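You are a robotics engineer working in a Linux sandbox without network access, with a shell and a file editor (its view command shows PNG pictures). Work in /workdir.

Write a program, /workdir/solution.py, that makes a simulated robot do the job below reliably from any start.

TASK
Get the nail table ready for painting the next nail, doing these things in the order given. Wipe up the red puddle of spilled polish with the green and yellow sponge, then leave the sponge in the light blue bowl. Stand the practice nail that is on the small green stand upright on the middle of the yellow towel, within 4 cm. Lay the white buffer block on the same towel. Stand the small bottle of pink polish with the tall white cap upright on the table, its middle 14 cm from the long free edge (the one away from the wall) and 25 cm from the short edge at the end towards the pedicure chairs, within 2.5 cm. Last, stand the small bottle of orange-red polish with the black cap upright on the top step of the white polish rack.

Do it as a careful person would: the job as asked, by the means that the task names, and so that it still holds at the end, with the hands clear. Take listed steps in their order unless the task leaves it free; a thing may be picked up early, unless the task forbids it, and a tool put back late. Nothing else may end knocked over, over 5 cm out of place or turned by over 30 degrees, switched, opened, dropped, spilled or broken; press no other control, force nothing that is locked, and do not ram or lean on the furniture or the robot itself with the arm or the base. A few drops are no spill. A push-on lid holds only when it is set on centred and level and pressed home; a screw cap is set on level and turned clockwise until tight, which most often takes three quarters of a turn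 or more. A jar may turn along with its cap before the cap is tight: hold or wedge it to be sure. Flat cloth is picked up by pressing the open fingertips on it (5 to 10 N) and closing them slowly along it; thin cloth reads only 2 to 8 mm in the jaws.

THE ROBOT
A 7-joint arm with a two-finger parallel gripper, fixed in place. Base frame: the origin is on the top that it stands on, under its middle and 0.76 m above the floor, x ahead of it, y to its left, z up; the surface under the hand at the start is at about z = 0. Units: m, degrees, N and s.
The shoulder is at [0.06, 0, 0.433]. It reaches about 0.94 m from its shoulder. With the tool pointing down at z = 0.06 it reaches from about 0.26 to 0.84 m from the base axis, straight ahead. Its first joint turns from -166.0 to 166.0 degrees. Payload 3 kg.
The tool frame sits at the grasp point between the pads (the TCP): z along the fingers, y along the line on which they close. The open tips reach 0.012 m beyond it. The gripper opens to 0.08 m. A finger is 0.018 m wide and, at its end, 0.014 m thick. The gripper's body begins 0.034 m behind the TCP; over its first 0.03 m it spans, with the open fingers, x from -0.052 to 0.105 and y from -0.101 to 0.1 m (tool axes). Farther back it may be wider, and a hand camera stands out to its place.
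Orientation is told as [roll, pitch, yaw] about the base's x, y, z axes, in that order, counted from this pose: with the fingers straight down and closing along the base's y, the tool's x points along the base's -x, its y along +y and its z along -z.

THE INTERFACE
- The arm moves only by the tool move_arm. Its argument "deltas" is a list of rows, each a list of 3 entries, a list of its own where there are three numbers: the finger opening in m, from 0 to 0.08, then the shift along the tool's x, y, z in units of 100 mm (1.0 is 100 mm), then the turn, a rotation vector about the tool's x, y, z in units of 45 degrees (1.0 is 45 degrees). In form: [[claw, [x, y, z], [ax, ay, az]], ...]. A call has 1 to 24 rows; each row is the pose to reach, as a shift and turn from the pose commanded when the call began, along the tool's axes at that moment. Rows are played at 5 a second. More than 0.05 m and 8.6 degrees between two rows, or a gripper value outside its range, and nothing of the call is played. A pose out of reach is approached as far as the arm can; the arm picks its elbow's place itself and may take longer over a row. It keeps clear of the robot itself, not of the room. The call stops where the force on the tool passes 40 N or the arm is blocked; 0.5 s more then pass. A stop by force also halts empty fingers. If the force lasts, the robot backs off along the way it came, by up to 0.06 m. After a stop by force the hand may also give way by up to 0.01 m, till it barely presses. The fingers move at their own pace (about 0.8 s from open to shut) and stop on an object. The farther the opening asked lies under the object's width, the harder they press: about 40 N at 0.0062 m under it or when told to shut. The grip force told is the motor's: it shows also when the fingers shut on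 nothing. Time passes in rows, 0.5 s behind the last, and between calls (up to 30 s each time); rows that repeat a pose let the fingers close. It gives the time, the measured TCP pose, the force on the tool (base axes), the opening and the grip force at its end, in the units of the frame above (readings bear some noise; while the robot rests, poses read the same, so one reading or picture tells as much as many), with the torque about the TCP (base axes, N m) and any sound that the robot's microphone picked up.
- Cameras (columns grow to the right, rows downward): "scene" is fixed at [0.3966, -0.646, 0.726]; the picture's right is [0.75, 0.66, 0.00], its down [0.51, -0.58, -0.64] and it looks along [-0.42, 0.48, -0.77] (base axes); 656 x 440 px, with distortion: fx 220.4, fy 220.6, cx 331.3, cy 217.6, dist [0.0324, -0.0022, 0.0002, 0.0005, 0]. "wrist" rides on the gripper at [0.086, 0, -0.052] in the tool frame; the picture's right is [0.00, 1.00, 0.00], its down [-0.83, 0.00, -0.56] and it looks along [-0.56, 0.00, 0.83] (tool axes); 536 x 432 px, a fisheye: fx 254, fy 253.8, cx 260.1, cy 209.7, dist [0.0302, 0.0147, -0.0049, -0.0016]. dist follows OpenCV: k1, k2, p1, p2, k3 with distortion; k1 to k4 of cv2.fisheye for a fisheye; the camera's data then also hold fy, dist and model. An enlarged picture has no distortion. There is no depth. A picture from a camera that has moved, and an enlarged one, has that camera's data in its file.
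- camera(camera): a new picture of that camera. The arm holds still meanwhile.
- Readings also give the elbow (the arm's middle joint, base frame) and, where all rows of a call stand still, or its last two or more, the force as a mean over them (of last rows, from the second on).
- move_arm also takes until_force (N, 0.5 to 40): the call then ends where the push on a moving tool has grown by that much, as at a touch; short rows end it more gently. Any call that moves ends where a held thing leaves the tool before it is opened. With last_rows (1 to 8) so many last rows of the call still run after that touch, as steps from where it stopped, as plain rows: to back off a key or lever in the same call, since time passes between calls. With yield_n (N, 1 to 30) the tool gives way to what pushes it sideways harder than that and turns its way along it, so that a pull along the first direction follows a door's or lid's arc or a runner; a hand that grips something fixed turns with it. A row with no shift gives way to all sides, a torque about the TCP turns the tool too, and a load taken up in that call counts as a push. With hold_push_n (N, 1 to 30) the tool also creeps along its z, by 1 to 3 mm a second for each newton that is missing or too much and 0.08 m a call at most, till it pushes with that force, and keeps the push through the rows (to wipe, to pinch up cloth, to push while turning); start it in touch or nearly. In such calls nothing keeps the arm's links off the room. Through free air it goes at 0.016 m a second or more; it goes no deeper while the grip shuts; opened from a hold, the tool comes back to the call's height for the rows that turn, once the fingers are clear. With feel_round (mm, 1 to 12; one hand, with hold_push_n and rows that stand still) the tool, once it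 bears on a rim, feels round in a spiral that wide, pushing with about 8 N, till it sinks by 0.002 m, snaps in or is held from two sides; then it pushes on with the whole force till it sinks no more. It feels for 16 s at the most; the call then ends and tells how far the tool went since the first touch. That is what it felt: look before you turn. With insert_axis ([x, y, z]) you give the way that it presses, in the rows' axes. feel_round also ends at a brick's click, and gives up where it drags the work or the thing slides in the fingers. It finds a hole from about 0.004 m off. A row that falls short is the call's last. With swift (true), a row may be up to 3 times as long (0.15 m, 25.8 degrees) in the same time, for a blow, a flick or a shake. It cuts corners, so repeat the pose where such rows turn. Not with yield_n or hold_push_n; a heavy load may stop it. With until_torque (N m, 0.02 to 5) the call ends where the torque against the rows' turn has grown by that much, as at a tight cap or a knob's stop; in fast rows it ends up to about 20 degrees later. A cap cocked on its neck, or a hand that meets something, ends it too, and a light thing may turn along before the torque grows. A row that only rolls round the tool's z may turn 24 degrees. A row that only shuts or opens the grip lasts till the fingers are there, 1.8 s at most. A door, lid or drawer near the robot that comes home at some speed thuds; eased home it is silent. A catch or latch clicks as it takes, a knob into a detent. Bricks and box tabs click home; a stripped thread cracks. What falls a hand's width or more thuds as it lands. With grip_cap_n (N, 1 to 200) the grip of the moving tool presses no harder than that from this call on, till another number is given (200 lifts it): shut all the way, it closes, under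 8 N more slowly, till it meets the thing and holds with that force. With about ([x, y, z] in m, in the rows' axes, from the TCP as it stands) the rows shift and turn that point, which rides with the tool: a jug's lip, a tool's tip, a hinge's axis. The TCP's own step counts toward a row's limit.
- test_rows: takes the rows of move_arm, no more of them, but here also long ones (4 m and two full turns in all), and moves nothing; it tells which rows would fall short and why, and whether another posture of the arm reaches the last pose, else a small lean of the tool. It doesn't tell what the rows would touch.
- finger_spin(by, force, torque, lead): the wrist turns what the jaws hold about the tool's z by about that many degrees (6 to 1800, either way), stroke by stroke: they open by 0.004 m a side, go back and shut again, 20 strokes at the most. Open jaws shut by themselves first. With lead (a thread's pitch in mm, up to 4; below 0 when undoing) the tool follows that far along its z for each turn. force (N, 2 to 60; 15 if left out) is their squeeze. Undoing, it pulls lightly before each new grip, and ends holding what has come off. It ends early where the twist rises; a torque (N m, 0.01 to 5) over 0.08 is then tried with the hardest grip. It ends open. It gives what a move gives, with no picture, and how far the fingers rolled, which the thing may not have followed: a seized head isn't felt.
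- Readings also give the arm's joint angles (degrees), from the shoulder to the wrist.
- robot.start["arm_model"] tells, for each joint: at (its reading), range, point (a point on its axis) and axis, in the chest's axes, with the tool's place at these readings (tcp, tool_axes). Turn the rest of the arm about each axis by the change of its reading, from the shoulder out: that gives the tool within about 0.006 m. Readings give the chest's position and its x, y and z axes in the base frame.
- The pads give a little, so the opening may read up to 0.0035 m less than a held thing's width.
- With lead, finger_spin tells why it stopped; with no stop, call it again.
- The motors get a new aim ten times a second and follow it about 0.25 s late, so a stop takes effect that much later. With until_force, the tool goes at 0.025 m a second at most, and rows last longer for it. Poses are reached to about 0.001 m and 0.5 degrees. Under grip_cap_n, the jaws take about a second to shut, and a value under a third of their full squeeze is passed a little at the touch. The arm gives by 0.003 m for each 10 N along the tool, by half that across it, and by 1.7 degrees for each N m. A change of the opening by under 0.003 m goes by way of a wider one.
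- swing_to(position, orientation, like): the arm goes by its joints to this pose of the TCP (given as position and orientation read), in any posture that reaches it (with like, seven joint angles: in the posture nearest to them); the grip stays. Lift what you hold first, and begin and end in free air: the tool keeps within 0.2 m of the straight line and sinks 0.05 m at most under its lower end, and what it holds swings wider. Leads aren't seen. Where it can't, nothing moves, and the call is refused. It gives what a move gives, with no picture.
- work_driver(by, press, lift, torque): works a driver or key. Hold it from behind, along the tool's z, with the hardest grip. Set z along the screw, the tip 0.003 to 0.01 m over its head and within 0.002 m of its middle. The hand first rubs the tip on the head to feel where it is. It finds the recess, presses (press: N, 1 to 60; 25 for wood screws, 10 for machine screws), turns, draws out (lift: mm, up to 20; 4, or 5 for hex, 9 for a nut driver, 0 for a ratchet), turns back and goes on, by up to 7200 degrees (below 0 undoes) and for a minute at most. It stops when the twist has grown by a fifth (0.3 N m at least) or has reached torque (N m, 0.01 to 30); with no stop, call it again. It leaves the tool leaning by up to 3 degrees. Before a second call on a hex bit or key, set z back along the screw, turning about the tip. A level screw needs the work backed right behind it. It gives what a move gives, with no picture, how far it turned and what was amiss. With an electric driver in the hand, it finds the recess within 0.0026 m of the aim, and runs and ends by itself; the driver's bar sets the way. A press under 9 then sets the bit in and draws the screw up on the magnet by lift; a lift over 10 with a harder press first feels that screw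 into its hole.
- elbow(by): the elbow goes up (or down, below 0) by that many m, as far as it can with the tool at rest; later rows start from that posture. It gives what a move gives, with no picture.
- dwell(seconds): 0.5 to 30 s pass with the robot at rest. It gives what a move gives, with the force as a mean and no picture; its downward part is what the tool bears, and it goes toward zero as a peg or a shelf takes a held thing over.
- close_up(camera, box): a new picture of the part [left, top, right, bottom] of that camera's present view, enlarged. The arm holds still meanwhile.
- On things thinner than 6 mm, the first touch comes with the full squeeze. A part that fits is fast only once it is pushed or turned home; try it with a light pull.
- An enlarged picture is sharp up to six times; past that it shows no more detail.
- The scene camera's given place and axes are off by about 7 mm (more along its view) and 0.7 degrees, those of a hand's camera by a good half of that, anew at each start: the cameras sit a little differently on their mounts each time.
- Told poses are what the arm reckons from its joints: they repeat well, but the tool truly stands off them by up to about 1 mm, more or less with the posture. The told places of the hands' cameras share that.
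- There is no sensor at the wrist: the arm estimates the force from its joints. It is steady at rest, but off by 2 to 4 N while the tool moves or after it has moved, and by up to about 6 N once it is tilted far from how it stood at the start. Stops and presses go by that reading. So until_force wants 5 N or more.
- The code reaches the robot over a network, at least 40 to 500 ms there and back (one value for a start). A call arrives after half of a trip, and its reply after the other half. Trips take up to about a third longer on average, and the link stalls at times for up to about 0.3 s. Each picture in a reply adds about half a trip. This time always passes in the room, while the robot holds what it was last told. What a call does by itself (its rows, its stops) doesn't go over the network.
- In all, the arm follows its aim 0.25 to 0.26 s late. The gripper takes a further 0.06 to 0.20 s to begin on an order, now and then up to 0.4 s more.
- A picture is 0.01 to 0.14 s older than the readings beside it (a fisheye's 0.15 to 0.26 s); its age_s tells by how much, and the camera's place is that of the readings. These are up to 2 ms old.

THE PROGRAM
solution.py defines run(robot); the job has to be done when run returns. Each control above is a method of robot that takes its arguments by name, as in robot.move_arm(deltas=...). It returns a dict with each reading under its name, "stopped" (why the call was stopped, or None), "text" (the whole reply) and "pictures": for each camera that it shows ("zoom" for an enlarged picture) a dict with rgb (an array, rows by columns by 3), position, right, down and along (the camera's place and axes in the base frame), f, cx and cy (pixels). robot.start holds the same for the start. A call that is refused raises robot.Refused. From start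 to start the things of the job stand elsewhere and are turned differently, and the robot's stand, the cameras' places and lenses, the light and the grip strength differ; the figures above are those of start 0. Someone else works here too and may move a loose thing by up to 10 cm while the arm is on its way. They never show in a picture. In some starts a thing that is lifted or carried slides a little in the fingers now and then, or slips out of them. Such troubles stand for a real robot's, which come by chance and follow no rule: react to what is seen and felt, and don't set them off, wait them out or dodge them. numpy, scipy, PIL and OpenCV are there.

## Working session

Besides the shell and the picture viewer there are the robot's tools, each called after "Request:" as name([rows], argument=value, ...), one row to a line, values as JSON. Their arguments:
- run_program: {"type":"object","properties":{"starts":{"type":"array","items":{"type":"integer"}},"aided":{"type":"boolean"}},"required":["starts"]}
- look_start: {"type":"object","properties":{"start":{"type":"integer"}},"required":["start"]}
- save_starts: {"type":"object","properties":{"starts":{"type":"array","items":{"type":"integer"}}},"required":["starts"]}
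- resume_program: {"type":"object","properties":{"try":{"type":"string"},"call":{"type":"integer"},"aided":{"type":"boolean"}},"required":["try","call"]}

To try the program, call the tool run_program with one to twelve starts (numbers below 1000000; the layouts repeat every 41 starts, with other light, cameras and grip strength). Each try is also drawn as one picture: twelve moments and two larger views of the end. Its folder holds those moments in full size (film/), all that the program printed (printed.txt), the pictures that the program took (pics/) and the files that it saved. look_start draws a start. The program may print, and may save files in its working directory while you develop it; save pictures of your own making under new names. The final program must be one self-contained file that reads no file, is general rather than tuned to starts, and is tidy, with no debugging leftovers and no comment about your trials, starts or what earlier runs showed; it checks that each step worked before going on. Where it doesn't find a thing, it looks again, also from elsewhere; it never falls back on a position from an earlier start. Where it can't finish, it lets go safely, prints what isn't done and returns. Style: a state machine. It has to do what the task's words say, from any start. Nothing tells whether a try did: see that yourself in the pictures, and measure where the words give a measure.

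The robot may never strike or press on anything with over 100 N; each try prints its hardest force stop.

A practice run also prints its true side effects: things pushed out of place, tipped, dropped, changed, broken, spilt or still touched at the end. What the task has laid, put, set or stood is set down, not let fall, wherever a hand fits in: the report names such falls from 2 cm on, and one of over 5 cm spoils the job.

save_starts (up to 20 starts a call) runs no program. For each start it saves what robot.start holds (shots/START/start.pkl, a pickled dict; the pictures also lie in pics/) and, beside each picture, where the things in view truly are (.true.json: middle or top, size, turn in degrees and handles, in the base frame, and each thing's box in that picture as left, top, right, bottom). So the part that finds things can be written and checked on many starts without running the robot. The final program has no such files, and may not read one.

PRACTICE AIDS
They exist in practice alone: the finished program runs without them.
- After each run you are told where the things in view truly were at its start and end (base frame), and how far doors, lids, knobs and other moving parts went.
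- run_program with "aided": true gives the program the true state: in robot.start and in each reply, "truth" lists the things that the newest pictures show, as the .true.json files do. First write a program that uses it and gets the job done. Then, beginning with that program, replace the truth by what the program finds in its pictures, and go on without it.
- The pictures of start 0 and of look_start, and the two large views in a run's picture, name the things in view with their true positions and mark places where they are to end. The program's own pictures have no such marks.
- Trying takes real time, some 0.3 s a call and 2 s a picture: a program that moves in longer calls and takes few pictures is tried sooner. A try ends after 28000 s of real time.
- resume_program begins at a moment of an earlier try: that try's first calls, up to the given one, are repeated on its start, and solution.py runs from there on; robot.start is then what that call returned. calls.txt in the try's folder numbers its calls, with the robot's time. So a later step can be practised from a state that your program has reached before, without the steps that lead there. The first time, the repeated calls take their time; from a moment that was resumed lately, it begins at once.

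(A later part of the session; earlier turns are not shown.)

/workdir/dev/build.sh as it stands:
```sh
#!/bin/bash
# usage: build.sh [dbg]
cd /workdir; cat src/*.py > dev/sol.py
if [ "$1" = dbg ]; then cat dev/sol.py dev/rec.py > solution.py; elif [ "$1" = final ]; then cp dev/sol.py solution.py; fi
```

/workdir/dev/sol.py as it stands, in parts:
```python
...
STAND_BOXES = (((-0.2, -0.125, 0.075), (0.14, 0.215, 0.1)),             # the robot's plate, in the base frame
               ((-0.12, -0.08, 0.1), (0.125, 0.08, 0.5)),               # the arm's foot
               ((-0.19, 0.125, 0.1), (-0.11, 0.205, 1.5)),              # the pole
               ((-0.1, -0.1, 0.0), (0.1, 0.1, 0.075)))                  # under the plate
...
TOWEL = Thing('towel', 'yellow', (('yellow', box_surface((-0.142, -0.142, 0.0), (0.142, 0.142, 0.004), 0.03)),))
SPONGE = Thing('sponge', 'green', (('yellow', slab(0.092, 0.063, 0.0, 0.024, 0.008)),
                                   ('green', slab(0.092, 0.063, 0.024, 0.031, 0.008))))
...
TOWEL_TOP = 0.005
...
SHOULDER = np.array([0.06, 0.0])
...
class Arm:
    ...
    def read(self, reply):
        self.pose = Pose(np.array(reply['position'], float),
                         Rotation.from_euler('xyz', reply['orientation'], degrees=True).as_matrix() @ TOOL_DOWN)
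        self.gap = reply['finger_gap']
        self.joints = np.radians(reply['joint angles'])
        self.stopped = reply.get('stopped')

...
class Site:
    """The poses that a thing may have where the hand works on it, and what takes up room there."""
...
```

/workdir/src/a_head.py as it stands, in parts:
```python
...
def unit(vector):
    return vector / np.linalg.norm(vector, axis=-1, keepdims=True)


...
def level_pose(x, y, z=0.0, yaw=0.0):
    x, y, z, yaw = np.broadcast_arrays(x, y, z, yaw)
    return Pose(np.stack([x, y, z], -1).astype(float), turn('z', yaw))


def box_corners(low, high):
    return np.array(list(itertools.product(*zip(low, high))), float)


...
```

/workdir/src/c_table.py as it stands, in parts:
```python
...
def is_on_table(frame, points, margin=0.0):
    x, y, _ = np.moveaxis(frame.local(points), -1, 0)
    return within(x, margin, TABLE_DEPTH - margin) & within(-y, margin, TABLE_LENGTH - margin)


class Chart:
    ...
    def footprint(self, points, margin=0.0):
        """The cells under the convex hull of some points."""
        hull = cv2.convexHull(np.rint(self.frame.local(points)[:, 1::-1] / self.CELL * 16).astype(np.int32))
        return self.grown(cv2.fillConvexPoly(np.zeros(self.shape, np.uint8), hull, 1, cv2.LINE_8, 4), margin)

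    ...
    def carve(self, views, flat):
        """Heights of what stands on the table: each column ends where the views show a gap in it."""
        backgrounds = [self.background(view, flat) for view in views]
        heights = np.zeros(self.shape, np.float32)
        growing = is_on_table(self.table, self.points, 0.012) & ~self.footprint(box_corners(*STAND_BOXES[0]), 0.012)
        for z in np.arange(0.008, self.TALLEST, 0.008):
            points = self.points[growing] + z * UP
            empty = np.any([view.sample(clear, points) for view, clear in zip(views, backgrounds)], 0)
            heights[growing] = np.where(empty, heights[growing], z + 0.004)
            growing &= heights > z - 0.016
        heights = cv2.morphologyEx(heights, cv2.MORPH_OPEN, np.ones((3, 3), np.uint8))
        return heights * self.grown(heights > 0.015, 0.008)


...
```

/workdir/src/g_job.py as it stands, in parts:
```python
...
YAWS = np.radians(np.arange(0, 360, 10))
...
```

```bash
cd /workdir; cat src/f_scene.py src/g_job.py
```

```text
# ------------------------------------------------------------------------------------------------ what is known

THINGS = (TOWEL, RACK, BOWL, SPONGE, NAIL, BUFFER, PINK, CORAL)
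FOUND = 0.5             # the least agreement of the views for a thing to count as found


class Scene:
    """What is known of the table and of the things on it."""

    def __init__(self, table):
        self.table = table
        self.chart = Chart(table)
        self.room = Room(self.chart)
        self.clutter = self.chart.on_table * np.float32(Chart.TALLEST)
        self.poses = {}
        self.puddle = None
        self.slot = None

    def is_in(self, thing, point):
        """Whether a point lies over or under one of the known things."""
        return thing in self.poses and box_distance(self.poses[thing].local(point)[:2], thing.points.min(0)[:2],
                                                    thing.points.max(0)[:2]) < 0

    def locate(self, thing, views, near=None, radius=0.14):
        """Looks for a thing, all over the table or round a pose, and keeps its pose. Tells whether it is found."""
        def allowed(pose):
            if not is_on_table(self.table, pose.p) or near is not None and pose.distance_to(near) > radius:
                return False
            if thing is RACK:
                return pose.R[:, 0] @ self.table.R[:, 0] > 0
            return pose.p[2] > 0.03 or not self.is_in(RACK, pose.p)

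        pose, score = find(thing, views, allowed, *(() if near is None else (near.p[2], [near])))
        if score < FOUND:
            return False
        if near is not None and not thing.is_round and thing is not RACK:
            symmetry = 4 if thing is TOWEL else 2
            pose = Pose(pose.p, turn('z', wrap(symmetry * (pose.yaw - near.yaw)) / symmetry) @ near.R)
        self.poses[thing] = pose
        return True

    def map_clutter(self, views):
        """Maps what stands on the table besides the known things."""
        chart = self.chart
        towel = chart.footprint(self.poses[TOWEL].apply(TOWEL.points), 0.024)
        self.clutter = chart.carve(views, towel | chart.grown(self.puddle, 0.012))
        fringe = np.zeros(chart.shape, bool)
        for thing, pose in self.poses.items():
            points = pose.apply(thing.points)
            self.clutter[chart.footprint(points, 0.024 if thing is TOWEL else 0.008)] = 0
            fringe |= chart.footprint(points, 0.06 if thing in (BOWL, RACK) else 0.028)
        labels, _ = ndimage.label(self.clutter > 0)
        self.clutter[~np.isin(labels, labels[~fringe])] = 0

    def solids(self, thing):
        """The convex bodies that a known thing takes up, as points in its own frame."""
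        if thing is BOWL:
            rim = rings((0.062, 0.056), (0.072, 0.056)).reshape(2, -1, 3)
            return [rim[:, [index - 1, index]].reshape(-1, 3) for index in range(rim.shape[1])]
        solids = [points for _, points in thing.parts]
        if thing is RACK:
            top = TOP_STEP + BOTTLE_HEIGHT
            solids.append(box_corners((-0.078, -0.15, 0.0), (-0.046, 0.15, 0.012 + BOTTLE_HEIGHT)))
            solids += [box_corners((-0.014, low, 0.0), (0.016, high, top))
                       for low, high in ((-0.16, self.slot[0] - 0.006), (self.slot[1] + 0.006, 0.16)) if high > low]
        return solids

    def furnish(self, without=None):
        """Makes the room hold the clutter and the known things, but for one."""
        heights = self.clutter.copy()
        for thing, pose in self.poses.items():
            if thing not in (without, TOWEL):
                for points in map(pose.apply, self.solids(thing)):
                    np.maximum(heights, self.chart.footprint(points) * np.float32(points[:, 2].max()), out=heights)
        self.room.furnish(heights)


# ----------------------------------------------------------------------------------------------------- the job

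PINK_PLACE = (0.14, -0.25, 0.0)         # in the table's frame
STROKE = 0.035                          # of the sponge, to each side
YAWS = np.radians(np.arange(0, 360, 10))
SETBACKS = 6                            # allowed for each chore

# Where the hand looks from: x, y and z in the table's frame, and yaw to it and tilt in degrees.
LOOKOUTS = ((0.38, -1.02, 0.36, -90, 5), (0.42, -1.18, 0.33, 30, 5), (0.47, -0.98, 0.33, 90, 0),
            (0.50, -0.75, 0.31, 180, 0), (0.30, -0.42, 0.40, 90, 12), (0.26, -0.26, 0.33, 20, 0),
            (0.50, -0.52, 0.31, -40, 0), (0.56, -0.72, 0.27, 0, 8))


@dataclass(frozen=True)
class Chore:
    """A thing to be moved, and how it is held."""
    thing: Thing
    words: str
    base: Thing                         # what it goes on or in, or None for the table
    width: float                        # between the fingers
    gaps: tuple                         # least and most that the fingers read when they hold it
    force: float
    height: float                       # of the grip above its foot
    tilts: tuple                        # of the hand, in degrees
    offsets: tuple = (0.0,)             # of the grip along the thing

    def grips(self):
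        """The tool's possible poses in the thing's frame, and a cost for each."""
        offset, tilt = (grid.ravel() for grid in np.meshgrid(self.offsets, np.radians(self.tilts)))
        height = np.maximum(self.height, 0.0015 + 0.012 * np.cos(tilt) + 0.009 * abs(np.sin(tilt)))
        grips = Pose(np.c_[offset, 0 * offset, height], tool_axes(0.0, tilt))
        room = box_distance(grips.apply(HAND_POINTS), self.thing.points.min(0), self.thing.points.max(0)).min(1)
        return grips, (tilt / 0.35) ** 2 + (offset / 0.015) ** 2 + BLOCKED * (room < 0.004)


TILTS = tuple(range(-50, 61, 10))
CHORES = (Chore(SPONGE, 'leave the sponge in the bowl', BOWL, 0.06, (0.028, 0.064), 10, 0.025,
                (-20, -10, 0, 10, 20, 30), (-0.012, 0.0, 0.012)),
          Chore(NAIL, 'stand the practice nail on the middle of the towel', TOWEL, 0.038, (0.030, 0.041), 15, 0.0, TILTS),
          Chore(BUFFER, 'lay the buffer block on the towel', TOWEL, 0.025, (0.020, 0.029), 20, 0.016, TILTS,
                (-0.03, -0.015, 0.0, 0.015, 0.03)),
          Chore(PINK, 'stand the pink polish at its place', None, 0.022, (0.014, 0.025), 20, 0.058, TILTS),
          Chore(CORAL, "stand the orange-red polish on the rack's top step", RACK, 0.022, (0.014, 0.025), 20, 0.058,
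                TILTS))


class State(Enum):
    """Each state but the last is a method of Job, which gives the next state."""
    SURVEY = auto()
    SEARCH = auto()
    REACH = auto()
    GRIP = auto()
    WIPE = auto()
    CHECK_WIPE = auto()
    CARRY = auto()
    SET_DOWN = auto()
    CHECK_PLACE = auto()
    RECOVER = auto()
    GIVE_UP = auto()
    WITHDRAW = auto()
    DONE = auto()


class Job:
    def __init__(self, robot):
        self.robot, self.arm, self.linkage = robot, Arm(robot), Linkage(robot.start)
        picture = robot.start['pictures']['wrist']
        self.lens = Lens(picture)
        self.eye = self.arm.pose.local(picture['position'])
        self.scene = self.planner = None
        self.chores = list(CHORES)          # still to do
        self.spill = None                   # the chart's cells that are still red
        self.wipes = 0
        self.held = None                    # the tool's pose in the frame of the thing that it holds
        self.goal = self.next_hold = self.opening = None
        self.setbacks = 0

    @property
    def chore(self):
        return self.chores[0]

    @property
    def must_wipe(self):
        return self.spill is None or self.spill.any()

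    def run(self):
        state = State.SURVEY
        while state is not State.DONE:
            try:
                state = getattr(self, state.name.lower())()
            except (Trouble, self.robot.Refused) as trouble:
                print(f'{state.name}: {trouble}')
                self.setbacks += 1
                if state in (State.GIVE_UP, State.WITHDRAW):
                    state = State.DONE
                else:
                    state = State.RECOVER if self.setbacks <= SETBACKS else State.GIVE_UP
        undone = ['wipe up the puddle'] * bool(self.must_wipe) + [chore.words for chore in self.chores]
        print('Not done: ' + '; '.join(undone) + '.' if undone else 'The table is ready.')

    # ---- looking and moving

    def look(self):
        tool = self.arm.pose
        screens = [(tool, box) for box in finger_boxes(self.arm.gap) + HAND_BOXES[:3]]
        screens += [(BASE, box) for box in STAND_BOXES]
        if self.held is not None:
            points = self.chore.thing.points
            screens.append((tool @ self.held.inverse(), (points.min(0) - 0.003, points.max(0) + 0.003)))
        return View(self.arm.picture(), self.lens, screens)

    def is_holding(self):
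        return self.arm.claw == 0 and within(self.arm.gap, *self.chore.gaps)

    def check_hold(self):
        if self.held is not None and not self.is_holding():
            raise Trouble(f'the {self.chore.thing.name} has left the fingers')

    def travel(self, goal):
        points = hand_points(self.arm.gap)
        if self.held is not None:
            points = np.vstack([points, self.held.local(self.chore.thing.bulk)])
        self.scene.furnish(None if self.held is None else self.chore.thing)
        for _ in range(2):
            arrived = self.arm.follow(self.planner.path(self.arm.pose, goal, points, self.held is not None))
            self.check_hold()
            if arrived:
                return
            if self.arm.stopped:
                break
            self.arm.raise_elbow()
        raise Trouble(f'the hand did not get there ({self.arm.stopped})')

    def back_off(self, distance=HOVER):
        self.arm.move_to(backed_off(self.arm.pose, distance), 0.02)

    def choose(self, site, grips, grip_costs=0.0):
        """The best stance at a site, and the grip that goes with it."""
        costs = self.planner.site_costs(site, grips, self.arm.pose) + grip_costs
        stance, grip = np.unravel_index(costs.argmin(), costs.shape)
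        if costs[stance, grip] >= BLOCKED:
            raise Trouble('the hand has no room there, or cannot reach it')
        return site.stances[stance], grips[grip]

    def look_at(self, point, others=(), distance=0.28):
        """Takes a view of a point from where nothing hides it, away from the other views."""
        axes = tool_axes(0.0, np.radians([-20, 0, 20, 40]))
        grips = Pose(-axes @ (self.eye + distance * unit(np.array([-0.3, 0.0, 1.0]))), axes)
        stances = level_pose(*point, YAWS[::2])
        self.scene.furnish(None if self.held is None else self.chore.thing)
        eyes = (stances[:, None] @ grips).apply(self.eye[None])
        sight_lines = point + np.linspace(0.25, 0.6, 8)[:, None] * (eyes - point)
        costs = 20.0 * (self.scene.room.distance(self.scene.chart.frame.local(sight_lines)).min(-1) < 4)
        for view in others:
            costs += 15 * np.exp(-np.linalg.norm(eyes[..., 0, :] - view.camera.p, axis=-1) / 0.1)
        stance, grip = self.choose(Site(stances, self.arm.gap, NO_POINTS), grips, costs + [1, 0, 0.5, 2])
        self.travel(stance @ grip)
        return self.look()

    def look_all_round(self):
        """Takes a view from each lookout, drawn into the arm's easy reach."""
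        views = []
        for x, y, z, yaw, tilt in LOOKOUTS:
            tool = self.scene.table @ Pose(np.array([x, y, z]), tool_axes(np.radians(yaw), np.radians(tilt)))
            self.travel(from_station(to_station(tool).clip([-2, 0.33, 0, -3.3, -1], [2, 0.62, 1, 1.7, 1])))
            views.append(self.look())
        return views

    # ---- where things go

    def wipe_site(self):
        cells = self.scene.chart.points[self.spill]
        stances = level_pose(*(cells.min(0) + cells.max(0)) / 2, YAWS)
        breadth = np.ptp(stances.inverse().apply(cells)[..., 1], axis=1)
        sweep = list(itertools.product((-STROKE, STROKE), (-0.014, 0.014), (0.0,)))
        return Site(stances, 0.05, SPONGE.bulk, sweep, 100 * breadth)

    def place_site(self):
        chore, poses = self.chore, self.scene.poses
        gap, load = min(chore.width + 0.016, 0.066), chore.thing.bulk
        if chore.thing is SPONGE:
            return Site(poses[BOWL] @ level_pose(0, 0, 0.018, YAWS), gap, NO_POINTS)
        if chore.thing is NAIL:
            return Site(poses[TOWEL] @ level_pose(0, 0, TOWEL_TOP, YAWS), gap, load)
        if chore.thing is BUFFER:
            x, y, yaw = (grid.ravel() for grid in np.meshgrid(*[[-0.07, 0.0, 0.07]] * 2, np.radians(range(0, 360, 30))))
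            stances = level_pose(x, y, TOWEL_TOP, yaw)[np.hypot(x, y) > 0]
            return Site(poses[TOWEL] @ stances, gap, load,
                        preference=60 * abs(stances.apply(load)[..., :2]).max((1, 2)).clip(0.09))
        if chore.thing is PINK:
            return Site(self.scene.table @ level_pose(*PINK_PLACE, YAWS), gap, load)
        along = np.mean(self.scene.slot)
        return Site(poses[RACK] @ level_pose(0, along, TOP_STEP, YAWS), gap, load[load[:, 2] > 0.02])

    def is_in_place(self):
        thing, poses = self.chore.thing, self.scene.poses
        base = self.scene.table if self.chore.base is None else poses[self.chore.base]
        x, y, z = base.local(poses[thing].p)
        if thing is BUFFER:
            return abs(base.local(poses[thing].apply(thing.points))[:, :2]).max() < 0.135
        if thing is PINK:
            return np.hypot(x - PINK_PLACE[0], y - PINK_PLACE[1]) < 0.012
        if thing is CORAL:
            return abs(x) < 0.014 and abs(y) < 0.145 and z > TOP_STEP / 2
        return np.hypot(x, y) < 0.025

    # ---- the states

    def survey(self):
        """Finds the table, calibrates the camera, finds the things and maps the rest."""
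        arm, views = self.arm, []
        azimuth, radius, _, twist, tilt = to_station(arm.pose)
        arm.move_to(from_station([azimuth, min(radius, 0.38), 0.38, twist, tilt]), 0.04)
        for azimuth in (65, 5, -55):
            lookout = from_station([[np.radians(azimuth), 0.27, 0.42, 0.0, np.radians(22)]])
            arm.swing(lookout[0], self.linkage.solve(lookout)[0][0])
            views.append(self.look())
        self.lens.find_tint(views)
        self.lens.calibrate(views)
        self.settle(guess_table(views))
        for _ in range(2):
            views += self.look_all_round()
            self.lens.calibrate(views)
            self.settle(fit_table(views, self.scene.table))
            missing = [thing.name for thing in THINGS if not self.scene.locate(thing, views)]
            if not missing:
                break
        else:
            raise Trouble('not found: ' + ', '.join(missing))
        self.scene.slot = find_slot(views, self.scene.poses[RACK])
        self.spill = self.scene.puddle = find_puddle(views, self.scene.chart)
        self.scene.map_clutter(views)
        return State.REACH

    def settle(self, table):
        self.scene = Scene(table)
        self.planner = Planner(self.linkage, self.scene.room)

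    def search(self):
        """Looks for the chore's thing: round where it was last, then all over the table."""
        thing, views = self.chore.thing, []
        last = level_pose(*self.scene.poses.pop(thing).p[:2])
        for _ in range(3):
            views.append(self.look_at(last.p, views))
            if len(views) > 1 and self.scene.locate(thing, views, last, 0.3):
                return State.REACH
        if self.scene.locate(thing, views + self.look_all_round()):
            return State.REACH
        self.scene.poses[thing] = last
        raise Trouble(f'the {thing.name} is not found')

    def plan_grip(self):
        """Chooses a grip that suits both the place where the thing is and those where it goes."""
        chore, now = self.chore, self.arm.pose
        pose = self.scene.poses[chore.thing]
        self.scene.furnish(chore.thing)
        grips, costs = chore.grips()
        for site in [self.place_site()] + ([self.wipe_site()] if self.must_wipe else []):
            costs = costs + self.planner.site_costs(site, grips, now).min(0)
        stances = pose @ level_pose(0, 0, 0, YAWS if chore.thing.is_round else np.array([0, np.pi]))
        options = []
        for skew in np.radians([0, 20, -20, 40, -40] if chore.thing is BUFFER else [0]):
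            opening = min(OPEN, chore.width / np.cos(skew) + 0.018 * abs(np.tan(skew)) + 0.02)
            skewed = Pose(grips.p, turn('z', skew) @ grips.R)
            total = self.planner.site_costs(Site(stances, opening, chore.thing.bulk), skewed, now) + costs
            stance, grip = np.unravel_index(total.argmin(), total.shape)
            options.append((total.min() + 20 * abs(skew), stances[stance] @ skewed[grip], grips[grip], opening))
        cost, self.goal, self.next_hold, self.opening = min(options, key=lambda option: option[0])
        if cost >= BLOCKED:
            raise Trouble(f'the hand has no room to take the {chore.thing.name}')

    def reach(self):
        """Brings the hand over the thing and looks whether it is still there."""
        thing = self.chore.thing
        for _ in range(4):
            before = self.scene.poses[thing]
            self.plan_grip()
            self.travel(backed_off(self.goal, HOVER))
            if not self.scene.locate(thing, [self.look()], before):
                return State.SEARCH
            after = self.scene.poses[thing]
            if after.distance_to(before) < 0.006 and after.angle_to(before) < 0.1:
                self.goal = after @ before.inverse() @ self.goal
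                return State.GRIP
        raise Trouble(f'the {thing.name} is seen at a new place each time')

    def grip(self):
        arm = self.arm
        arm.claw = self.opening
        arm.move_to(backed_off(self.goal, 0.05))
        arm.move_to(self.goal, 0.005, until_force=7)
        if arm.pose.distance_to(self.goal) > 0.004:
            raise Trouble(f'the hand was stopped on its way down ({arm.stopped})')
        arm.set_fingers(0.0, grip_cap_n=self.chore.force)
        if not self.is_holding():
            raise Trouble(f'the fingers read {arm.gap:.3f} m on the {self.chore.thing.name}')
        self.held = self.next_hold
        self.back_off()
        self.check_hold()
        return State.WIPE if self.must_wipe else State.CARRY

    def touch_down(self, goal):
        """Lowers the held thing to a pose, and on till it is felt to rest."""
        arm = self.arm
        arm.move_to(backed_off(goal, 0.03), 0.02)
        self.check_hold()
        way = stack([straight(arm.pose, goal.shifted(0.012 * UP)),
                     straight(goal.shifted(0.012 * UP), goal.shifted(-0.012 * UP), 0.002)])
        arm.follow(way, 0.004, until_force=5)
        self.check_hold()
        if arm.pose.p[2] > goal.p[2] + 0.003:
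            arm.move_to(goal.shifted(-0.012 * UP), 0.003, until_force=5)
            self.check_hold()
        if arm.pose.p[2] > goal.p[2] + 0.022:
            raise Trouble(f'the {self.chore.thing.name} met something on its way down')

    def wipe(self):
        """Rubs the sponge to and fro over what is red, in lanes."""
        self.scene.furnish(SPONGE)
        stance, _ = self.choose(self.wipe_site(), self.held[None])
        across = stance.local(self.scene.chart.points[self.spill])[:, 1]
        side = np.clip(np.ptp(across) / 2 - 0.018, 0.004, 0.02)
        self.travel(backed_off(stance @ self.held, HOVER))
        self.touch_down(stance @ self.held)
        middle = self.arm.pose.shifted(-0.003 * UP)
        shifts = [(0.0, 0.0, 0.0)]
        for lane in (0.0, side, -side):
            shifts += [(along * STROKE / 2, lane, 0.0) for along in (1, 2, 1, 0, -1, -2, -1, 0) * 2]
        shifts = (np.array(shifts + [(0.0, 0.0, 0.0)]) + np.r_[0, across.min() + np.ptp(across) / 2, 0]) @ stance.R.T
        rubbed = self.arm.play(stack([middle.shifted(shift) for shift in shifts]))
        self.check_hold()
        if not rubbed:
            raise Trouble(f'the wiping was stopped ({self.arm.stopped})')
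        self.wipes += 1
        self.back_off()
        return State.CHECK_WIPE

    def check_wipe(self):
        chart, puddle = self.scene.chart, self.scene.puddle
        views = []
        while len(views) < 3:
            views.append(self.look_at(chart.points[puddle].mean(0), views, 0.24))
            if np.any([view.sample(view.valid, chart.points[puddle]) for view in views], 0).mean() > 0.98:
                break
        red = (share_seen(views, ('reddish',), chart.points) > 0.5) & chart.grown(puddle, 0.008)
        is_clean = red.sum() < 0.04 * puddle.sum()
        if not is_clean and self.wipes < 4:
            self.spill = red
            return State.WIPE
        if red.sum() > 0.15 * puddle.sum():
            raise Trouble('the puddle does not come off')
        self.spill = np.zeros_like(red)
        return State.CARRY

    def carry(self):
        """Brings the thing over its place and looks whether what it goes on is still there."""
        chore, poses = self.chore, self.scene.poses
        for _ in range(4):
            self.scene.furnish(chore.thing)
            site = self.place_site()
            stance, _ = self.choose(site, self.held[None])
            self.goal, self.opening = stance @ self.held, site.gap
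            self.travel(backed_off(self.goal, HOVER))
            if chore.base is None:
                return State.SET_DOWN
            before, views = poses[chore.base], [self.look()]
            while not self.scene.locate(chore.base, views, before):
                if len(views) == 4:
                    raise Trouble(f'the {chore.base.name} is not found')
                views.append(self.look_at(before.p, views, 0.35))
            if len(views) == 1 and poses[chore.base].distance_to(before) < 0.02 * chore.base.size.max() + 0.004:
                return State.SET_DOWN
        raise Trouble(f'the {chore.base.name} is seen at a new place each time')

    def set_down(self):
        self.touch_down(self.goal)
        self.let_go()
        return State.CHECK_PLACE

    def let_go(self):
        pose = self.arm.pose @ self.held.inverse()
        self.scene.poses[self.chore.thing] = level_pose(*pose.p[:2], (self.goal @ self.held.inverse()).p[2], pose.yaw)
        self.arm.set_fingers(self.opening)
        self.held = None
        self.back_off()

    def check_place(self):
        thing = self.chore.thing
        expected, views = self.scene.poses[thing], [self.look()]
        while not self.scene.locate(thing, views, expected, 0.05):
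            if len(views) == 3:
                return State.SEARCH
            views.append(self.look_at(expected.p, views))
        if not self.is_in_place():
            raise Trouble(f'the {thing.name} is not at its place')
        self.chores.pop(0)
        self.setbacks = 0
        return State.REACH if self.chores else State.WITHDRAW

    def recover(self):
        """Gets the hand clear, and goes on with the thing in it or looks for the thing."""
        if self.spill is None:
            return State.SURVEY
        if self.held is None or not self.is_holding():
            self.held = None
            self.arm.set_fingers(max(self.opening or OPEN, self.arm.gap))
        self.back_off(np.clip(0.16 - self.arm.pose.p[2], 0.01, HOVER))
        if self.held is None:
            return State.SEARCH
        return State.WIPE if self.must_wipe else State.CARRY

    def give_up(self):
        """Sets a held thing down on free table."""
        if self.held is not None and self.is_holding():
            self.scene.furnish(self.chore.thing)
            spots = self.scene.chart.points[::12, ::12].reshape(-1, 3)
            spots = spots[is_on_table(self.scene.table, spots, 0.08)]
            spots = np.repeat(spots[np.linalg.norm(spots - self.arm.pose.p, axis=1).argsort()[:60]], 6, axis=0)
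            stances = level_pose(*spots.T, np.resize(YAWS[::6], len(spots)))
            stance, _ = self.choose(Site(stances, OPEN, self.chore.thing.bulk), self.held[None])
            self.goal, self.opening = stance @ self.held, min(OPEN, self.chore.width + 0.02)
            self.travel(backed_off(self.goal, HOVER))
            self.touch_down(self.goal)
            self.let_go()
        return State.WITHDRAW

    def withdraw(self):
        if self.scene is not None:
            azimuth, _, _, twist, _ = to_station(self.arm.pose)
            self.travel(from_station([azimuth, 0.38, 0.32, np.clip(twist, -3.0, 1.4), 0.0]))
        return State.DONE


def run(robot):
    Job(robot).run()
```

```bash
cd /workdir; cat dev/rec.py dev/t7.py dev/data.py dev/t6.py dev/mont.py; ls runs
```

```text
# ======== practice wrapper ========
import pickle, traceback, resource
np.set_printoptions(precision=4, suppress=True, linewidth=220)
TRUE = {'sponge': 'sponge', 'bowl': 'soak bowl', 'practice nail': 'practice nail on the green stand', 'buffer block': 'white buffer block', 'pink polish': 'pink polish', 'orange-red polish': 'coral polish', 'towel': 'yellow hand towel', 'polish rack': 'top step of the polish rack'}
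_log = None; _truth = {}
def log(*a): print(*a, file=_log, flush=True)
def fmt(t): s = to_station(t); return f'p={t.p.round(3)} az={np.degrees(s[0]):.0f} r={s[1]:.2f} tw={np.degrees(s[3]):.0f} tilt={np.degrees(s[4]):.0f}'
class Rec:
    def __init__(s, robot, f):
        s.r = robot; s.f = f; s.start = robot.start; s.Refused = robot.Refused; s.n = 0; s.put('start', {}, robot.start)
    def put(s, name, kw, d):
        if s.f: pickle.dump((name, kw, d), s.f); s.f.flush()
        for t in d.get('truth', []) if isinstance(d, dict) else []:
            o = _truth.get(t['name']); c = lambda t: np.array(t.get('centre') or t.get('top'))
            if o and 'pictures' in d and np.linalg.norm(c(o) - c(t)) > 0.006 and 'cap' not in t['name']: log('      truth:', t['name'], c(o), '->', c(t), 'tilt', t.get('tilt'))
            _truth[t['name']] = t
    def __getattr__(s, name):
        def call(**kw):
            s.n += 1
            try: d = getattr(s.r, name)(**kw)
            except s.Refused as e:
                s.put(name, kw, str(e)); log(f'   {s.n} {name} REFUSED', e); raise
            if 'position' in d:
                o = {k: v for k, v in kw.items() if k not in ('deltas', 'position', 'orientation', 'like')}
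                log(f"   {s.n} {name[:5]} {len(kw.get('deltas', []))} t={d['time_s']:.0f} p={np.array(d['position'])} F={np.round(d['ft_force'], 1)} gap={d['finger_gap']:.4f} q={np.round(d['joint angles']).astype(int)} {o or ''} {d['stopped'] or ''}")
            else: log(f'   {s.n} {name}')
            s.put(name, kw, d)
            return d
        return call
def _wrap(cls, name, after):
    f = getattr(cls, name)
    def g(self, *a, **k):
        r = f(self, *a, **k); after(self, r, *a, **k); return r
    setattr(cls, name, g)
_find = find
def find(thing, views, *a, **k):
    pose, sc = _find(thing, views, *a, **k); t = _truth.get(TRUE[thing.name])
    err = '' if t is None or pose is None else (1000 * (pose.p[:2] - (t.get('centre') or t['top'])[:2])).round(1)
    log(f'  find {thing.name} n={len(views)} score={sc:.2f}', None if pose is None else f'{pose.p.round(3)} yaw={np.degrees(pose.yaw):.0f} up={pose.R[2,2]:.2f}', 'err', err)
    return pose, sc
for _s in State:
    if _s is not State.DONE:
        def _mk(f, n):
            def g(self):
                log(f'{n} [{self.chores[0].thing.name if self.chores else ""}] cpu={time.process_time():.0f}')
                try: return f(self)
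                except Exception as e: log('!!!', repr(e)); raise
            return g
        setattr(Job, _s.name.lower(), _mk(getattr(Job, _s.name.lower()), _s.name))
_wrap(Job, 'plan_grip', lambda s, r: log('  grip plan', fmt(s.goal), 'hold', s.next_hold.p, 'open', round(s.opening, 3), 'clear', s.scene.room.clearance(s.goal[None], hand_points(s.opening))))
_wrap(Job, 'choose', lambda s, r, site, *a: log('  chosen', fmt(r[0] @ r[1]), 'clear', s.scene.room.clearance((r[0] @ r[1])[None], hand_points(site.gap))))
_wrap(Planner, 'path', lambda s, r, a, b, pts, ld: log(f'  path n={len(r)} top={r.p[:,2].max():.2f} clear={s.room.clearance(r, pts).min():.3f}'))
_wrap(Lens, 'calibrate', lambda s, r, v: log('  cal', (s.error * 1000).round(1)))
def run(robot, record=True):
    global _log
    _log = open('log.txt' if record else '/workdir/dev/replay.txt', 'w')
    job = Job(Rec(robot, open('rec.pkl', 'wb') if record else None))
    try: job.run()
    except Exception: log(traceback.format_exc()); print('CRASH')
    log('END cpu', time.process_time(), 'mem', resource.getrusage(0).ru_maxrss >> 10)
    return job
import sys; sys.path.insert(0,'dev')
from t1 import *
np.set_printoptions(precision=3,suppress=True,linewidth=200)
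def fmt(t): s = to_station(t); return f'r={s[1]:.2f} tw={np.degrees(s[3]):.0f} tilt={np.degrees(s[4]):.0f}'
for s in SS:
    start,T,P,lens,V=views(s); A=list(V.values())[:8]; lens.find_tint(A[:3]); lens.calibrate(A); f=fit_table(A,guess_table(A[:3]))
    class R: pass
    R.start=start; job=Job(R); job.settle(f); sc=job.scene
    print(s,[sc.locate(t,A) for t in THINGS]); sc.slot=find_slot(A,sc.poses[RACK]); job.spill=sc.puddle=find_puddle(A,sc.chart); sc.map_clutter(A)
    while job.chores:
        t0=time.time(); th=job.chore.thing; o=th.name[:6]
        try:
            job.plan_grip(); o+=f' pick {fmt(job.goal)} off={job.next_hold.p[0]} op={job.opening:.3f} c={sc.room.clearance(job.goal[None],hand_points(job.opening))}'
            sc.furnish(); p=job.planner.path(job.arm.pose,backed_off(job.goal,HOVER),hand_points(.08),False); job.arm.pose=p[-1]; o+=f' top {p.p[:,2].max():.2f}'
            job.held=job.next_hold; sc.furnish(th)
            for site in ([job.wipe_site()] if th is SPONGE else [])+[job.place_site()]:
                st,_=job.choose(site,job.held[None]); g=st@job.held; pts=np.vstack([hand_points(.04),job.held.local(th.bulk)])
                p=job.planner.path(job.arm.pose,backed_off(g,HOVER),pts,True); job.arm.pose=p[-1]
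                o+=f' | {fmt(g)} c={sc.room.clearance(g[None],hand_points(site.gap))} top {p.p[:,2].max():.2f} pc={sc.room.clearance(p,pts).min():.3f}'
            sc.poses[th]=st
        except Trouble as e: o+=' !!! '+str(e)
        print('  ',o,f'{time.time()-t0:.1f}s'); job.chores.pop(0); job.spill=job.spill*False; job.held=None
import pickle,glob,numpy as np
SS=[3,4,9,14,16,17,20,35]
def load(s):
    L=pickle.load(open(f'runs/009_start{s}/log.pkl','rb'))
    start=L[0][2]; T={t['name']:t for t in start['truth']}
    P={t:list(d['pictures'].values())[0] for t,st,d in L[1:]}
    return start,T,P,{t:st for t,st,d in L[1:]}
import sys; sys.path.insert(0,'dev')
from t1 import *
def hshow(H):
    im=cv2.applyColorMap((H/0.25*255).clip(0,255).astype(np.uint8),cv2.COLORMAP_TURBO); im[H<=0]=255
    return cv2.resize(im[:65:-1,::-1],None,fx=2,fy=2,interpolation=cv2.INTER_NEAREST)
if __name__=='__main__':
  ims=[]
  for s in SS:
    start,T,P,lens,V=views(s); A=list(V.values())[:8]; lens.find_tint(A[:3]); lens.calibrate(A); f=fit_table(A,guess_table(A[:3]))
    t0=time.time(); ch=Chart(f); tw,_=find(TOWEL,A,lambda p:is_on_table(f,p.p))
    red=find_puddle(A,ch); flat=ch.footprint(tw.apply(TOWEL.points),.02)|ch.grown(red,.012)
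    rk,_=find(RACK,A,lambda p:is_on_table(f,p.p) and p.R[:,0]@f.R[:,0]>0); print(find_slot(A,rk),red.sum()*16)
    along = np.arange(-0.16, 0.161, 0.008); ab=np.stack(np.meshgrid(along, [-0.008, 0.0, 0.008], TOP_STEP + np.arange(0.008, 0.07, 0.008),indexing='ij'), -1)[..., [1, 0, 2]]
    print(''.join(str(min(9,int(x*10))) for x in share_seen(A, ('white', 'wall', 'table'), rk.apply(ab)).mean((1, 2))))
    H=ch.carve(A,flat); print(s,time.time()-t0); ims.append(hshow(H))
  mont(ims,2,'dev/m.png',700)
import sys,cv2,numpy as np
def mont(ims,cols,out,w=536,h=None):
    h=h or max(int(i.shape[0]*w/i.shape[1]) for i in ims)
    T=[]
    for i in ims:
        s=min(w/i.shape[1],h/i.shape[0]); i=cv2.resize(i,(int(i.shape[1]*s),int(i.shape[0]*s)),interpolation=cv2.INTER_AREA if s<1 else cv2.INTER_LINEAR)
        if i.ndim==2: i=cv2.cvtColor(i,cv2.COLOR_GRAY2BGR)
        t=np.zeros((h,w,3),np.uint8); t[:i.shape[0],:i.shape[1]]=i; T.append(t)
    while len(T)%cols: T.append(np.zeros((h,w,3),np.uint8))
    cv2.imwrite(out,np.vstack([np.hstack(T[i:i+cols]) for i in range(0,len(T),cols)]))
if __name__=='__main__':
    mont([cv2.imread(f) for f in sys.argv[4:]],int(sys.argv[2]),sys.argv[1],int(sys.argv[3]))
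002_start1
005_start0
006_start0
007_start0
008_start0
009_start14
009_start16
009_start17
009_start20
009_start3
009_start35
009_start4
009_start9
```

```bash
cd /workdir; python - <<'E'
import re
def sub(f,a,b,n=1):
    s=open(f).read(); assert s.count(a)>=1,(f,a); open(f,'w').write(s.replace(a,b) if n==0 else s.replace(a,b,n))
sub('src/c_table.py',"growing = is_on_table(self.table, self.points, 0.012) & ~self.footprint(box_corners(*STAND_BOXES[0]), 0.012)",
"growing = is_on_table(self.table, self.points, 0.02) & ~self.footprint(box_corners(*STAND_BOXES[0]), 0.012)")
sub('src/c_table.py',"heights[growing], z + 0.004)\n            growing &= heights > z - 0.016","heights[growing], z)\n            growing &= heights > z - 0.02")
sub('src/g_job.py',"""            return Site(poses[TOWEL] @ level_pose(0, 0, TOWEL_TOP, YAWS), gap, load)
""","""            short, yaw = (grid.ravel() for grid in np.meshgrid([0.0, 0.012, 0.022, 0.032], YAWS))
            spots = poses[TOWEL].p[:2] + short[:, None] * unit(SHOULDER - poses[TOWEL].p[:2])
            return Site(level_pose(*spots.T, TOWEL_TOP, yaw), gap, load, preference=(short / 0.01) ** 2)
""")
sub('src/g_job.py',"        return np.hypot(x, y) < 0.025\n","        return np.hypot(x, y) < (0.025 if thing is SPONGE else 0.038)\n")
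sub('src/g_job.py',"(-0.012, 0.0, 0.012)),","(-0.024, -0.012, 0.0, 0.012, 0.024)),")
E
dev/build.sh dbg; cat dev/t1.py | head -20; timeout 550 python dev/t7.py
```

```text
import sys; sys.path.insert(0,'dev')
from sol import *
from data import *
from mont import mont
def tool(st): return Pose(np.array(st['position']),Rotation.from_euler('xyz',st['orientation'],degrees=True).as_matrix()@TOOL_DOWN)
NAMES={SPONGE:'sponge',BOWL:'soak bowl',NAIL:'practice nail on the green stand',BUFFER:'white buffer block',PINK:'pink polish',CORAL:'coral polish',TOWEL:'yellow hand towel',RACK:'top step of the polish rack'}
def views(s):
    start,T,P,S=load(s); lens=Lens(start['pictures']['wrist'])
    V={t:View(P[t],lens,[(tool(S[t]),b) for b in finger_boxes(0.08)+HAND_BOXES[:3]]+[(BASE,b) for b in STAND_BOXES]) for t in P if t!='rackzoom'}
    return start,T,P,lens,V
def tyaw(t):
    if 'yaw' in t: return t['yaw']
    c=np.array(t['corners'])[:,:2]; e=np.roll(c,1,0)-c; e=e[np.linalg.norm(e,axis=1).argmax()]; return np.degrees(np.arctan2(e[1],e[0]))
if __name__=='__main__':
  np.set_printoptions(precision=1,suppress=True,linewidth=200)
  for s in SS:
    t0=time.time(); start,T,P,lens,V=views(s); A=list(V.values()); t1=time.time()
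    lens.find_tint(A[:3]); lens.calibrate(A[:3]); e3=lens.error.copy(); t2=time.time()
    tab=T['nail table']; true=level_pose(*tab['top'],np.radians(tab['yaw']))@level_pose(-.375,.725)
    f=guess_table(A[:3]); t3=time.time(); lens.calibrate(A[:7]); f2=fit_table(A[:7],f)
3 [True, True, True, True, True, True, True, True]
   sponge pick r=0.32 tw=10 tilt=10 off=0.0 op=0.080 c=[0.03] top 0.26 | r=0.33 tw=13 tilt=10 c=[0.062] top 0.10 pc=0.063 | r=0.35 tw=14 tilt=10 c=[0.004] top 0.13 pc=0.038 0.8s
   practi pick r=0.37 tw=15 tilt=20 off=0.0 op=0.058 c=[0.016] top 0.13 | r=0.79 tw=-153 tilt=20 c=[0.08] top 0.16 pc=0.032 0.7s
   buffer pick r=0.35 tw=-102 tilt=0 off=0.0 op=0.045 c=[0.056] top 0.10 | r=0.72 tw=-106 tilt=0 c=[0.016] top 0.10 pc=0.049 1.2s
   pink p pick r=0.30 tw=-94 tilt=10 off=0.0 op=0.042 c=[0.044] top 0.14 | r=0.67 tw=-88 tilt=10 c=[0.08] top 0.14 pc=0.070 0.5s
   orange pick r=0.29 tw=-88 tilt=-20 off=0.0 op=0.042 c=[0.052] top 0.16 | r=0.58 tw=21 tilt=-20 c=[0.008] top 0.20 pc=0.022 0.5s
4 [True, True, True, True, True, True, True, True]
   sponge pick r=0.38 tw=-30 tilt=10 off=0.0 op=0.080 c=[0.011] top 0.28 | r=0.31 tw=-22 tilt=10 c=[0.033] top 0.10 pc=0.048 | r=0.28 tw=-64 tilt=10 c=[0.004] top 0.12 pc=0.036 0.8s
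   practi pick r=0.27 tw=-54 tilt=10 off=0.0 op=0.058 c=[0.009] top 0.13 | r=0.63 tw=-51 tilt=10 c=[0.08] top 0.23 pc=0.032 0.6s
   buffer pick r=0.32 tw=-178 tilt=0 off=0.0 op=0.045 c=[0.025] top 0.23 | r=0.66 tw=-174 tilt=0 c=[0.02] top 0.23 pc=0.032 1.1s
   pink p pick r=0.17 tw=54 tilt=40 off=0.0 op=0.042 c=[0.016] top 0.23 | r=0.50 tw=44 tilt=40 c=[0.032] top 0.19 pc=0.031 0.5s
   orange pick r=0.20 tw=-171 tilt=-30 off=0.0 op=0.042 c=[0.07] top 0.23 | r=0.53 tw=5 tilt=-30 c=[0.011] top 0.20 pc=0.042 0.5s
9 [True, True, True, True, True, True, True, True]
   sponge !!! the hand has no room to take the sponge 0.5s
   practi pick r=0.40 tw=-27 tilt=-10 off=0.0 op=0.058 c=[0.011] top 0.36 | r=0.78 tw=-17 tilt=-10 c=[0.071] top 0.16 pc=0.035 0.6s
   buffer pick r=0.47 tw=-71 tilt=-20 off=0.0 op=0.068 c=[0.016] top 0.23 | r=0.71 tw=-105 tilt=-20 c=[0.016] top 0.19 pc=0.028 1.0s
   pink p pick r=0.29 tw=-109 tilt=-20 off=0.0 op=0.042 c=[0.029] top 0.19 | r=0.66 tw=-86 tilt=-20 c=[0.028] top 0.14 pc=0.042 0.4s
   orange pick r=0.27 tw=-144 tilt=-20 off=0.0 op=0.042 c=[0.074] top 0.19 | r=0.56 tw=20 tilt=-20 c=[0.01] top 0.20 pc=0.022 0.4s
14 [True, True, True, True, True, True, True, True]
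   sponge pick r=0.27 tw=-16 tilt=10 off=0.012 op=0.080 c=[0.025] top 0.32 | r=0.35 tw=-27 tilt=10 c=[0.043] top 0.10 pc=0.048 | r=0.59 tw=-31 tilt=10 c=[0.004] top 0.12 pc=0.040 0.9s
   practi pick r=0.38 tw=-13 tilt=0 off=0.0 op=0.058 c=[0.016] top 0.12 | r=0.54 tw=-15 tilt=0 c=[0.08] top 0.23 pc=0.040 0.7s
   buffer pick r=0.20 tw=10 tilt=20 off=-0.03 op=0.045 c=[0.016] top 0.28 | r=0.54 tw=-30 tilt=20 c=[0.02] top 0.28 pc=0.022 1.2s
   pink p pick r=0.14 tw=14 tilt=40 off=0.0 op=0.042 c=[0.013] top 0.23 | r=0.41 tw=15 tilt=40 c=[0.037] top 0.19 pc=0.037 0.5s
   orange pick r=0.21 tw=-168 tilt=-30 off=0.0 op=0.042 c=[0.064] top 0.23 | r=0.53 tw=4 tilt=-30 c=[0.012] top 0.20 pc=0.038 0.5s
16 [True, True, True, True, True, True, True, True]
   sponge pick r=0.30 tw=-46 tilt=10 off=0.0 op=0.080 c=[0.045] top 0.23 | r=0.31 tw=-21 tilt=10 c=[0.06] top 0.10 pc=0.063 | r=0.35 tw=-23 tilt=10 c=[0.004] top 0.12 pc=0.036 0.7s
   practi pick r=0.30 tw=-52 tilt=0 off=0.0 op=0.058 c=[0.013] top 0.12 | r=0.64 tw=-51 tilt=0 c=[0.074] top 0.23 pc=0.037 0.7s
   buffer pick r=0.27 tw=-3 tilt=40 off=0.03 op=0.068 c=[0.006] top 0.10 | r=0.56 tw=-107 tilt=40 c=[0.022] top 0.10 pc=0.000 1.0s
   pink p pick r=0.17 tw=57 tilt=40 off=0.0 op=0.042 c=[0.014] top 0.23 | r=0.51 tw=54 tilt=40 c=[0.072] top 0.19 pc=0.042 0.5s
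   orange pick r=0.20 tw=2 tilt=30 off=0.0 op=0.042 c=[0.064] top 0.23 | r=0.49 tw=-142 tilt=30 c=[0.019] top 0.20 pc=0.037 0.4s
17 [True, True, True, True, True, True, True, True]
   sponge pick r=0.37 tw=8 tilt=10 off=0.012 op=0.080 c=[0.004] top 0.28 | r=0.37 tw=31 tilt=10 c=[0.065] top 0.10 pc=0.040 | r=0.29 tw=24 tilt=10 c=[0.004] top 0.19 pc=0.032 0.8s
   practi !!! the hand has no room to take the practice nail 0.4s
   buffer pick r=0.51 tw=-15 tilt=-10 off=0.0 op=0.045 c=[0.08] top 0.19 | r=0.79 tw=-9 tilt=-10 c=[0.08] top 0.10 pc=0.080 1.5s
   pink p pick r=0.38 tw=-13 tilt=0 off=0.0 op=0.042 c=[0.036] top 0.14 | r=0.75 tw=-17 tilt=0 c=[0.052] top 0.14 pc=0.052 0.5s
   orange pick r=0.34 tw=-52 tilt=-20 off=0.0 op=0.042 c=[0.03] top 0.14 | r=0.60 tw=29 tilt=-20 c=[0.008] top 0.20 pc=0.026 0.5s
20 [True, True, True, True, True, True, True, True]
   sponge pick r=0.21 tw=-6 tilt=20 off=-0.012 op=0.080 c=[0.01] top 0.31 | r=0.29 tw=25 tilt=20 c=[0.06] top 0.10 pc=0.041 | r=0.28 tw=-26 tilt=20 c=[0.004] top 0.16 pc=0.035 0.7s
   practi pick r=0.41 tw=-120 tilt=30 off=0.0 op=0.058 c=[0.004] top 0.23 | r=0.82 tw=-179 tilt=30 c=[0.08] top 0.16 pc=0.036 0.8s
   buffer pick r=0.61 tw=-41 tilt=30 off=0.03 op=0.053 c=[0.013] top 0.13 | r=0.75 tw=-100 tilt=30 c=[0.02] top 0.16 pc=0.028 1.2s
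   pink p pick r=0.33 tw=-99 tilt=-10 off=0.0 op=0.042 c=[0.037] top 0.14 | r=0.71 tw=-94 tilt=-10 c=[0.032] top 0.14 pc=0.040 0.5s
   orange pick r=0.29 tw=-94 tilt=-20 off=0.0 op=0.042 c=[0.063] top 0.16 | r=0.55 tw=51 tilt=-20 c=[0.013] top 0.20 pc=0.026 0.5s
35 [True, True, True, True, True, True, True, True]
   sponge pick r=0.35 tw=-15 tilt=0 off=0.0 op=0.080 c=[0.026] top 0.36 | r=0.40 tw=-41 tilt=0 c=[0.055] top 0.13 pc=0.038 | r=0.50 tw=-37 tilt=0 c=[0.004] top 0.12 pc=0.031 0.7s
   practi pick r=0.29 tw=-112 tilt=-10 off=0.0 op=0.058 c=[0.008] top 0.13 | r=0.45 tw=-111 tilt=-10 c=[0.08] top 0.23 pc=0.048 0.6s
   buffer pick r=0.36 tw=112 tilt=40 off=0.0 op=0.053 c=[0.012] top 0.23 | r=0.49 tw=116 tilt=40 c=[0.016] top 0.23 pc=0.017 1.1s
   pink p pick r=0.17 tw=-22 tilt=40 off=0.0 op=0.042 c=[0.013] top 0.23 | r=0.30 tw=-23 tilt=40 c=[0.043] top 0.23 pc=0.043 0.4s
   orange pick r=0.26 tw=-158 tilt=-20 off=0.0 op=0.042 c=[0.053] top 0.23 | r=0.53 tw=7 tilt=-20 c=[0.009] top 0.20 pc=0.022 0.4s
```

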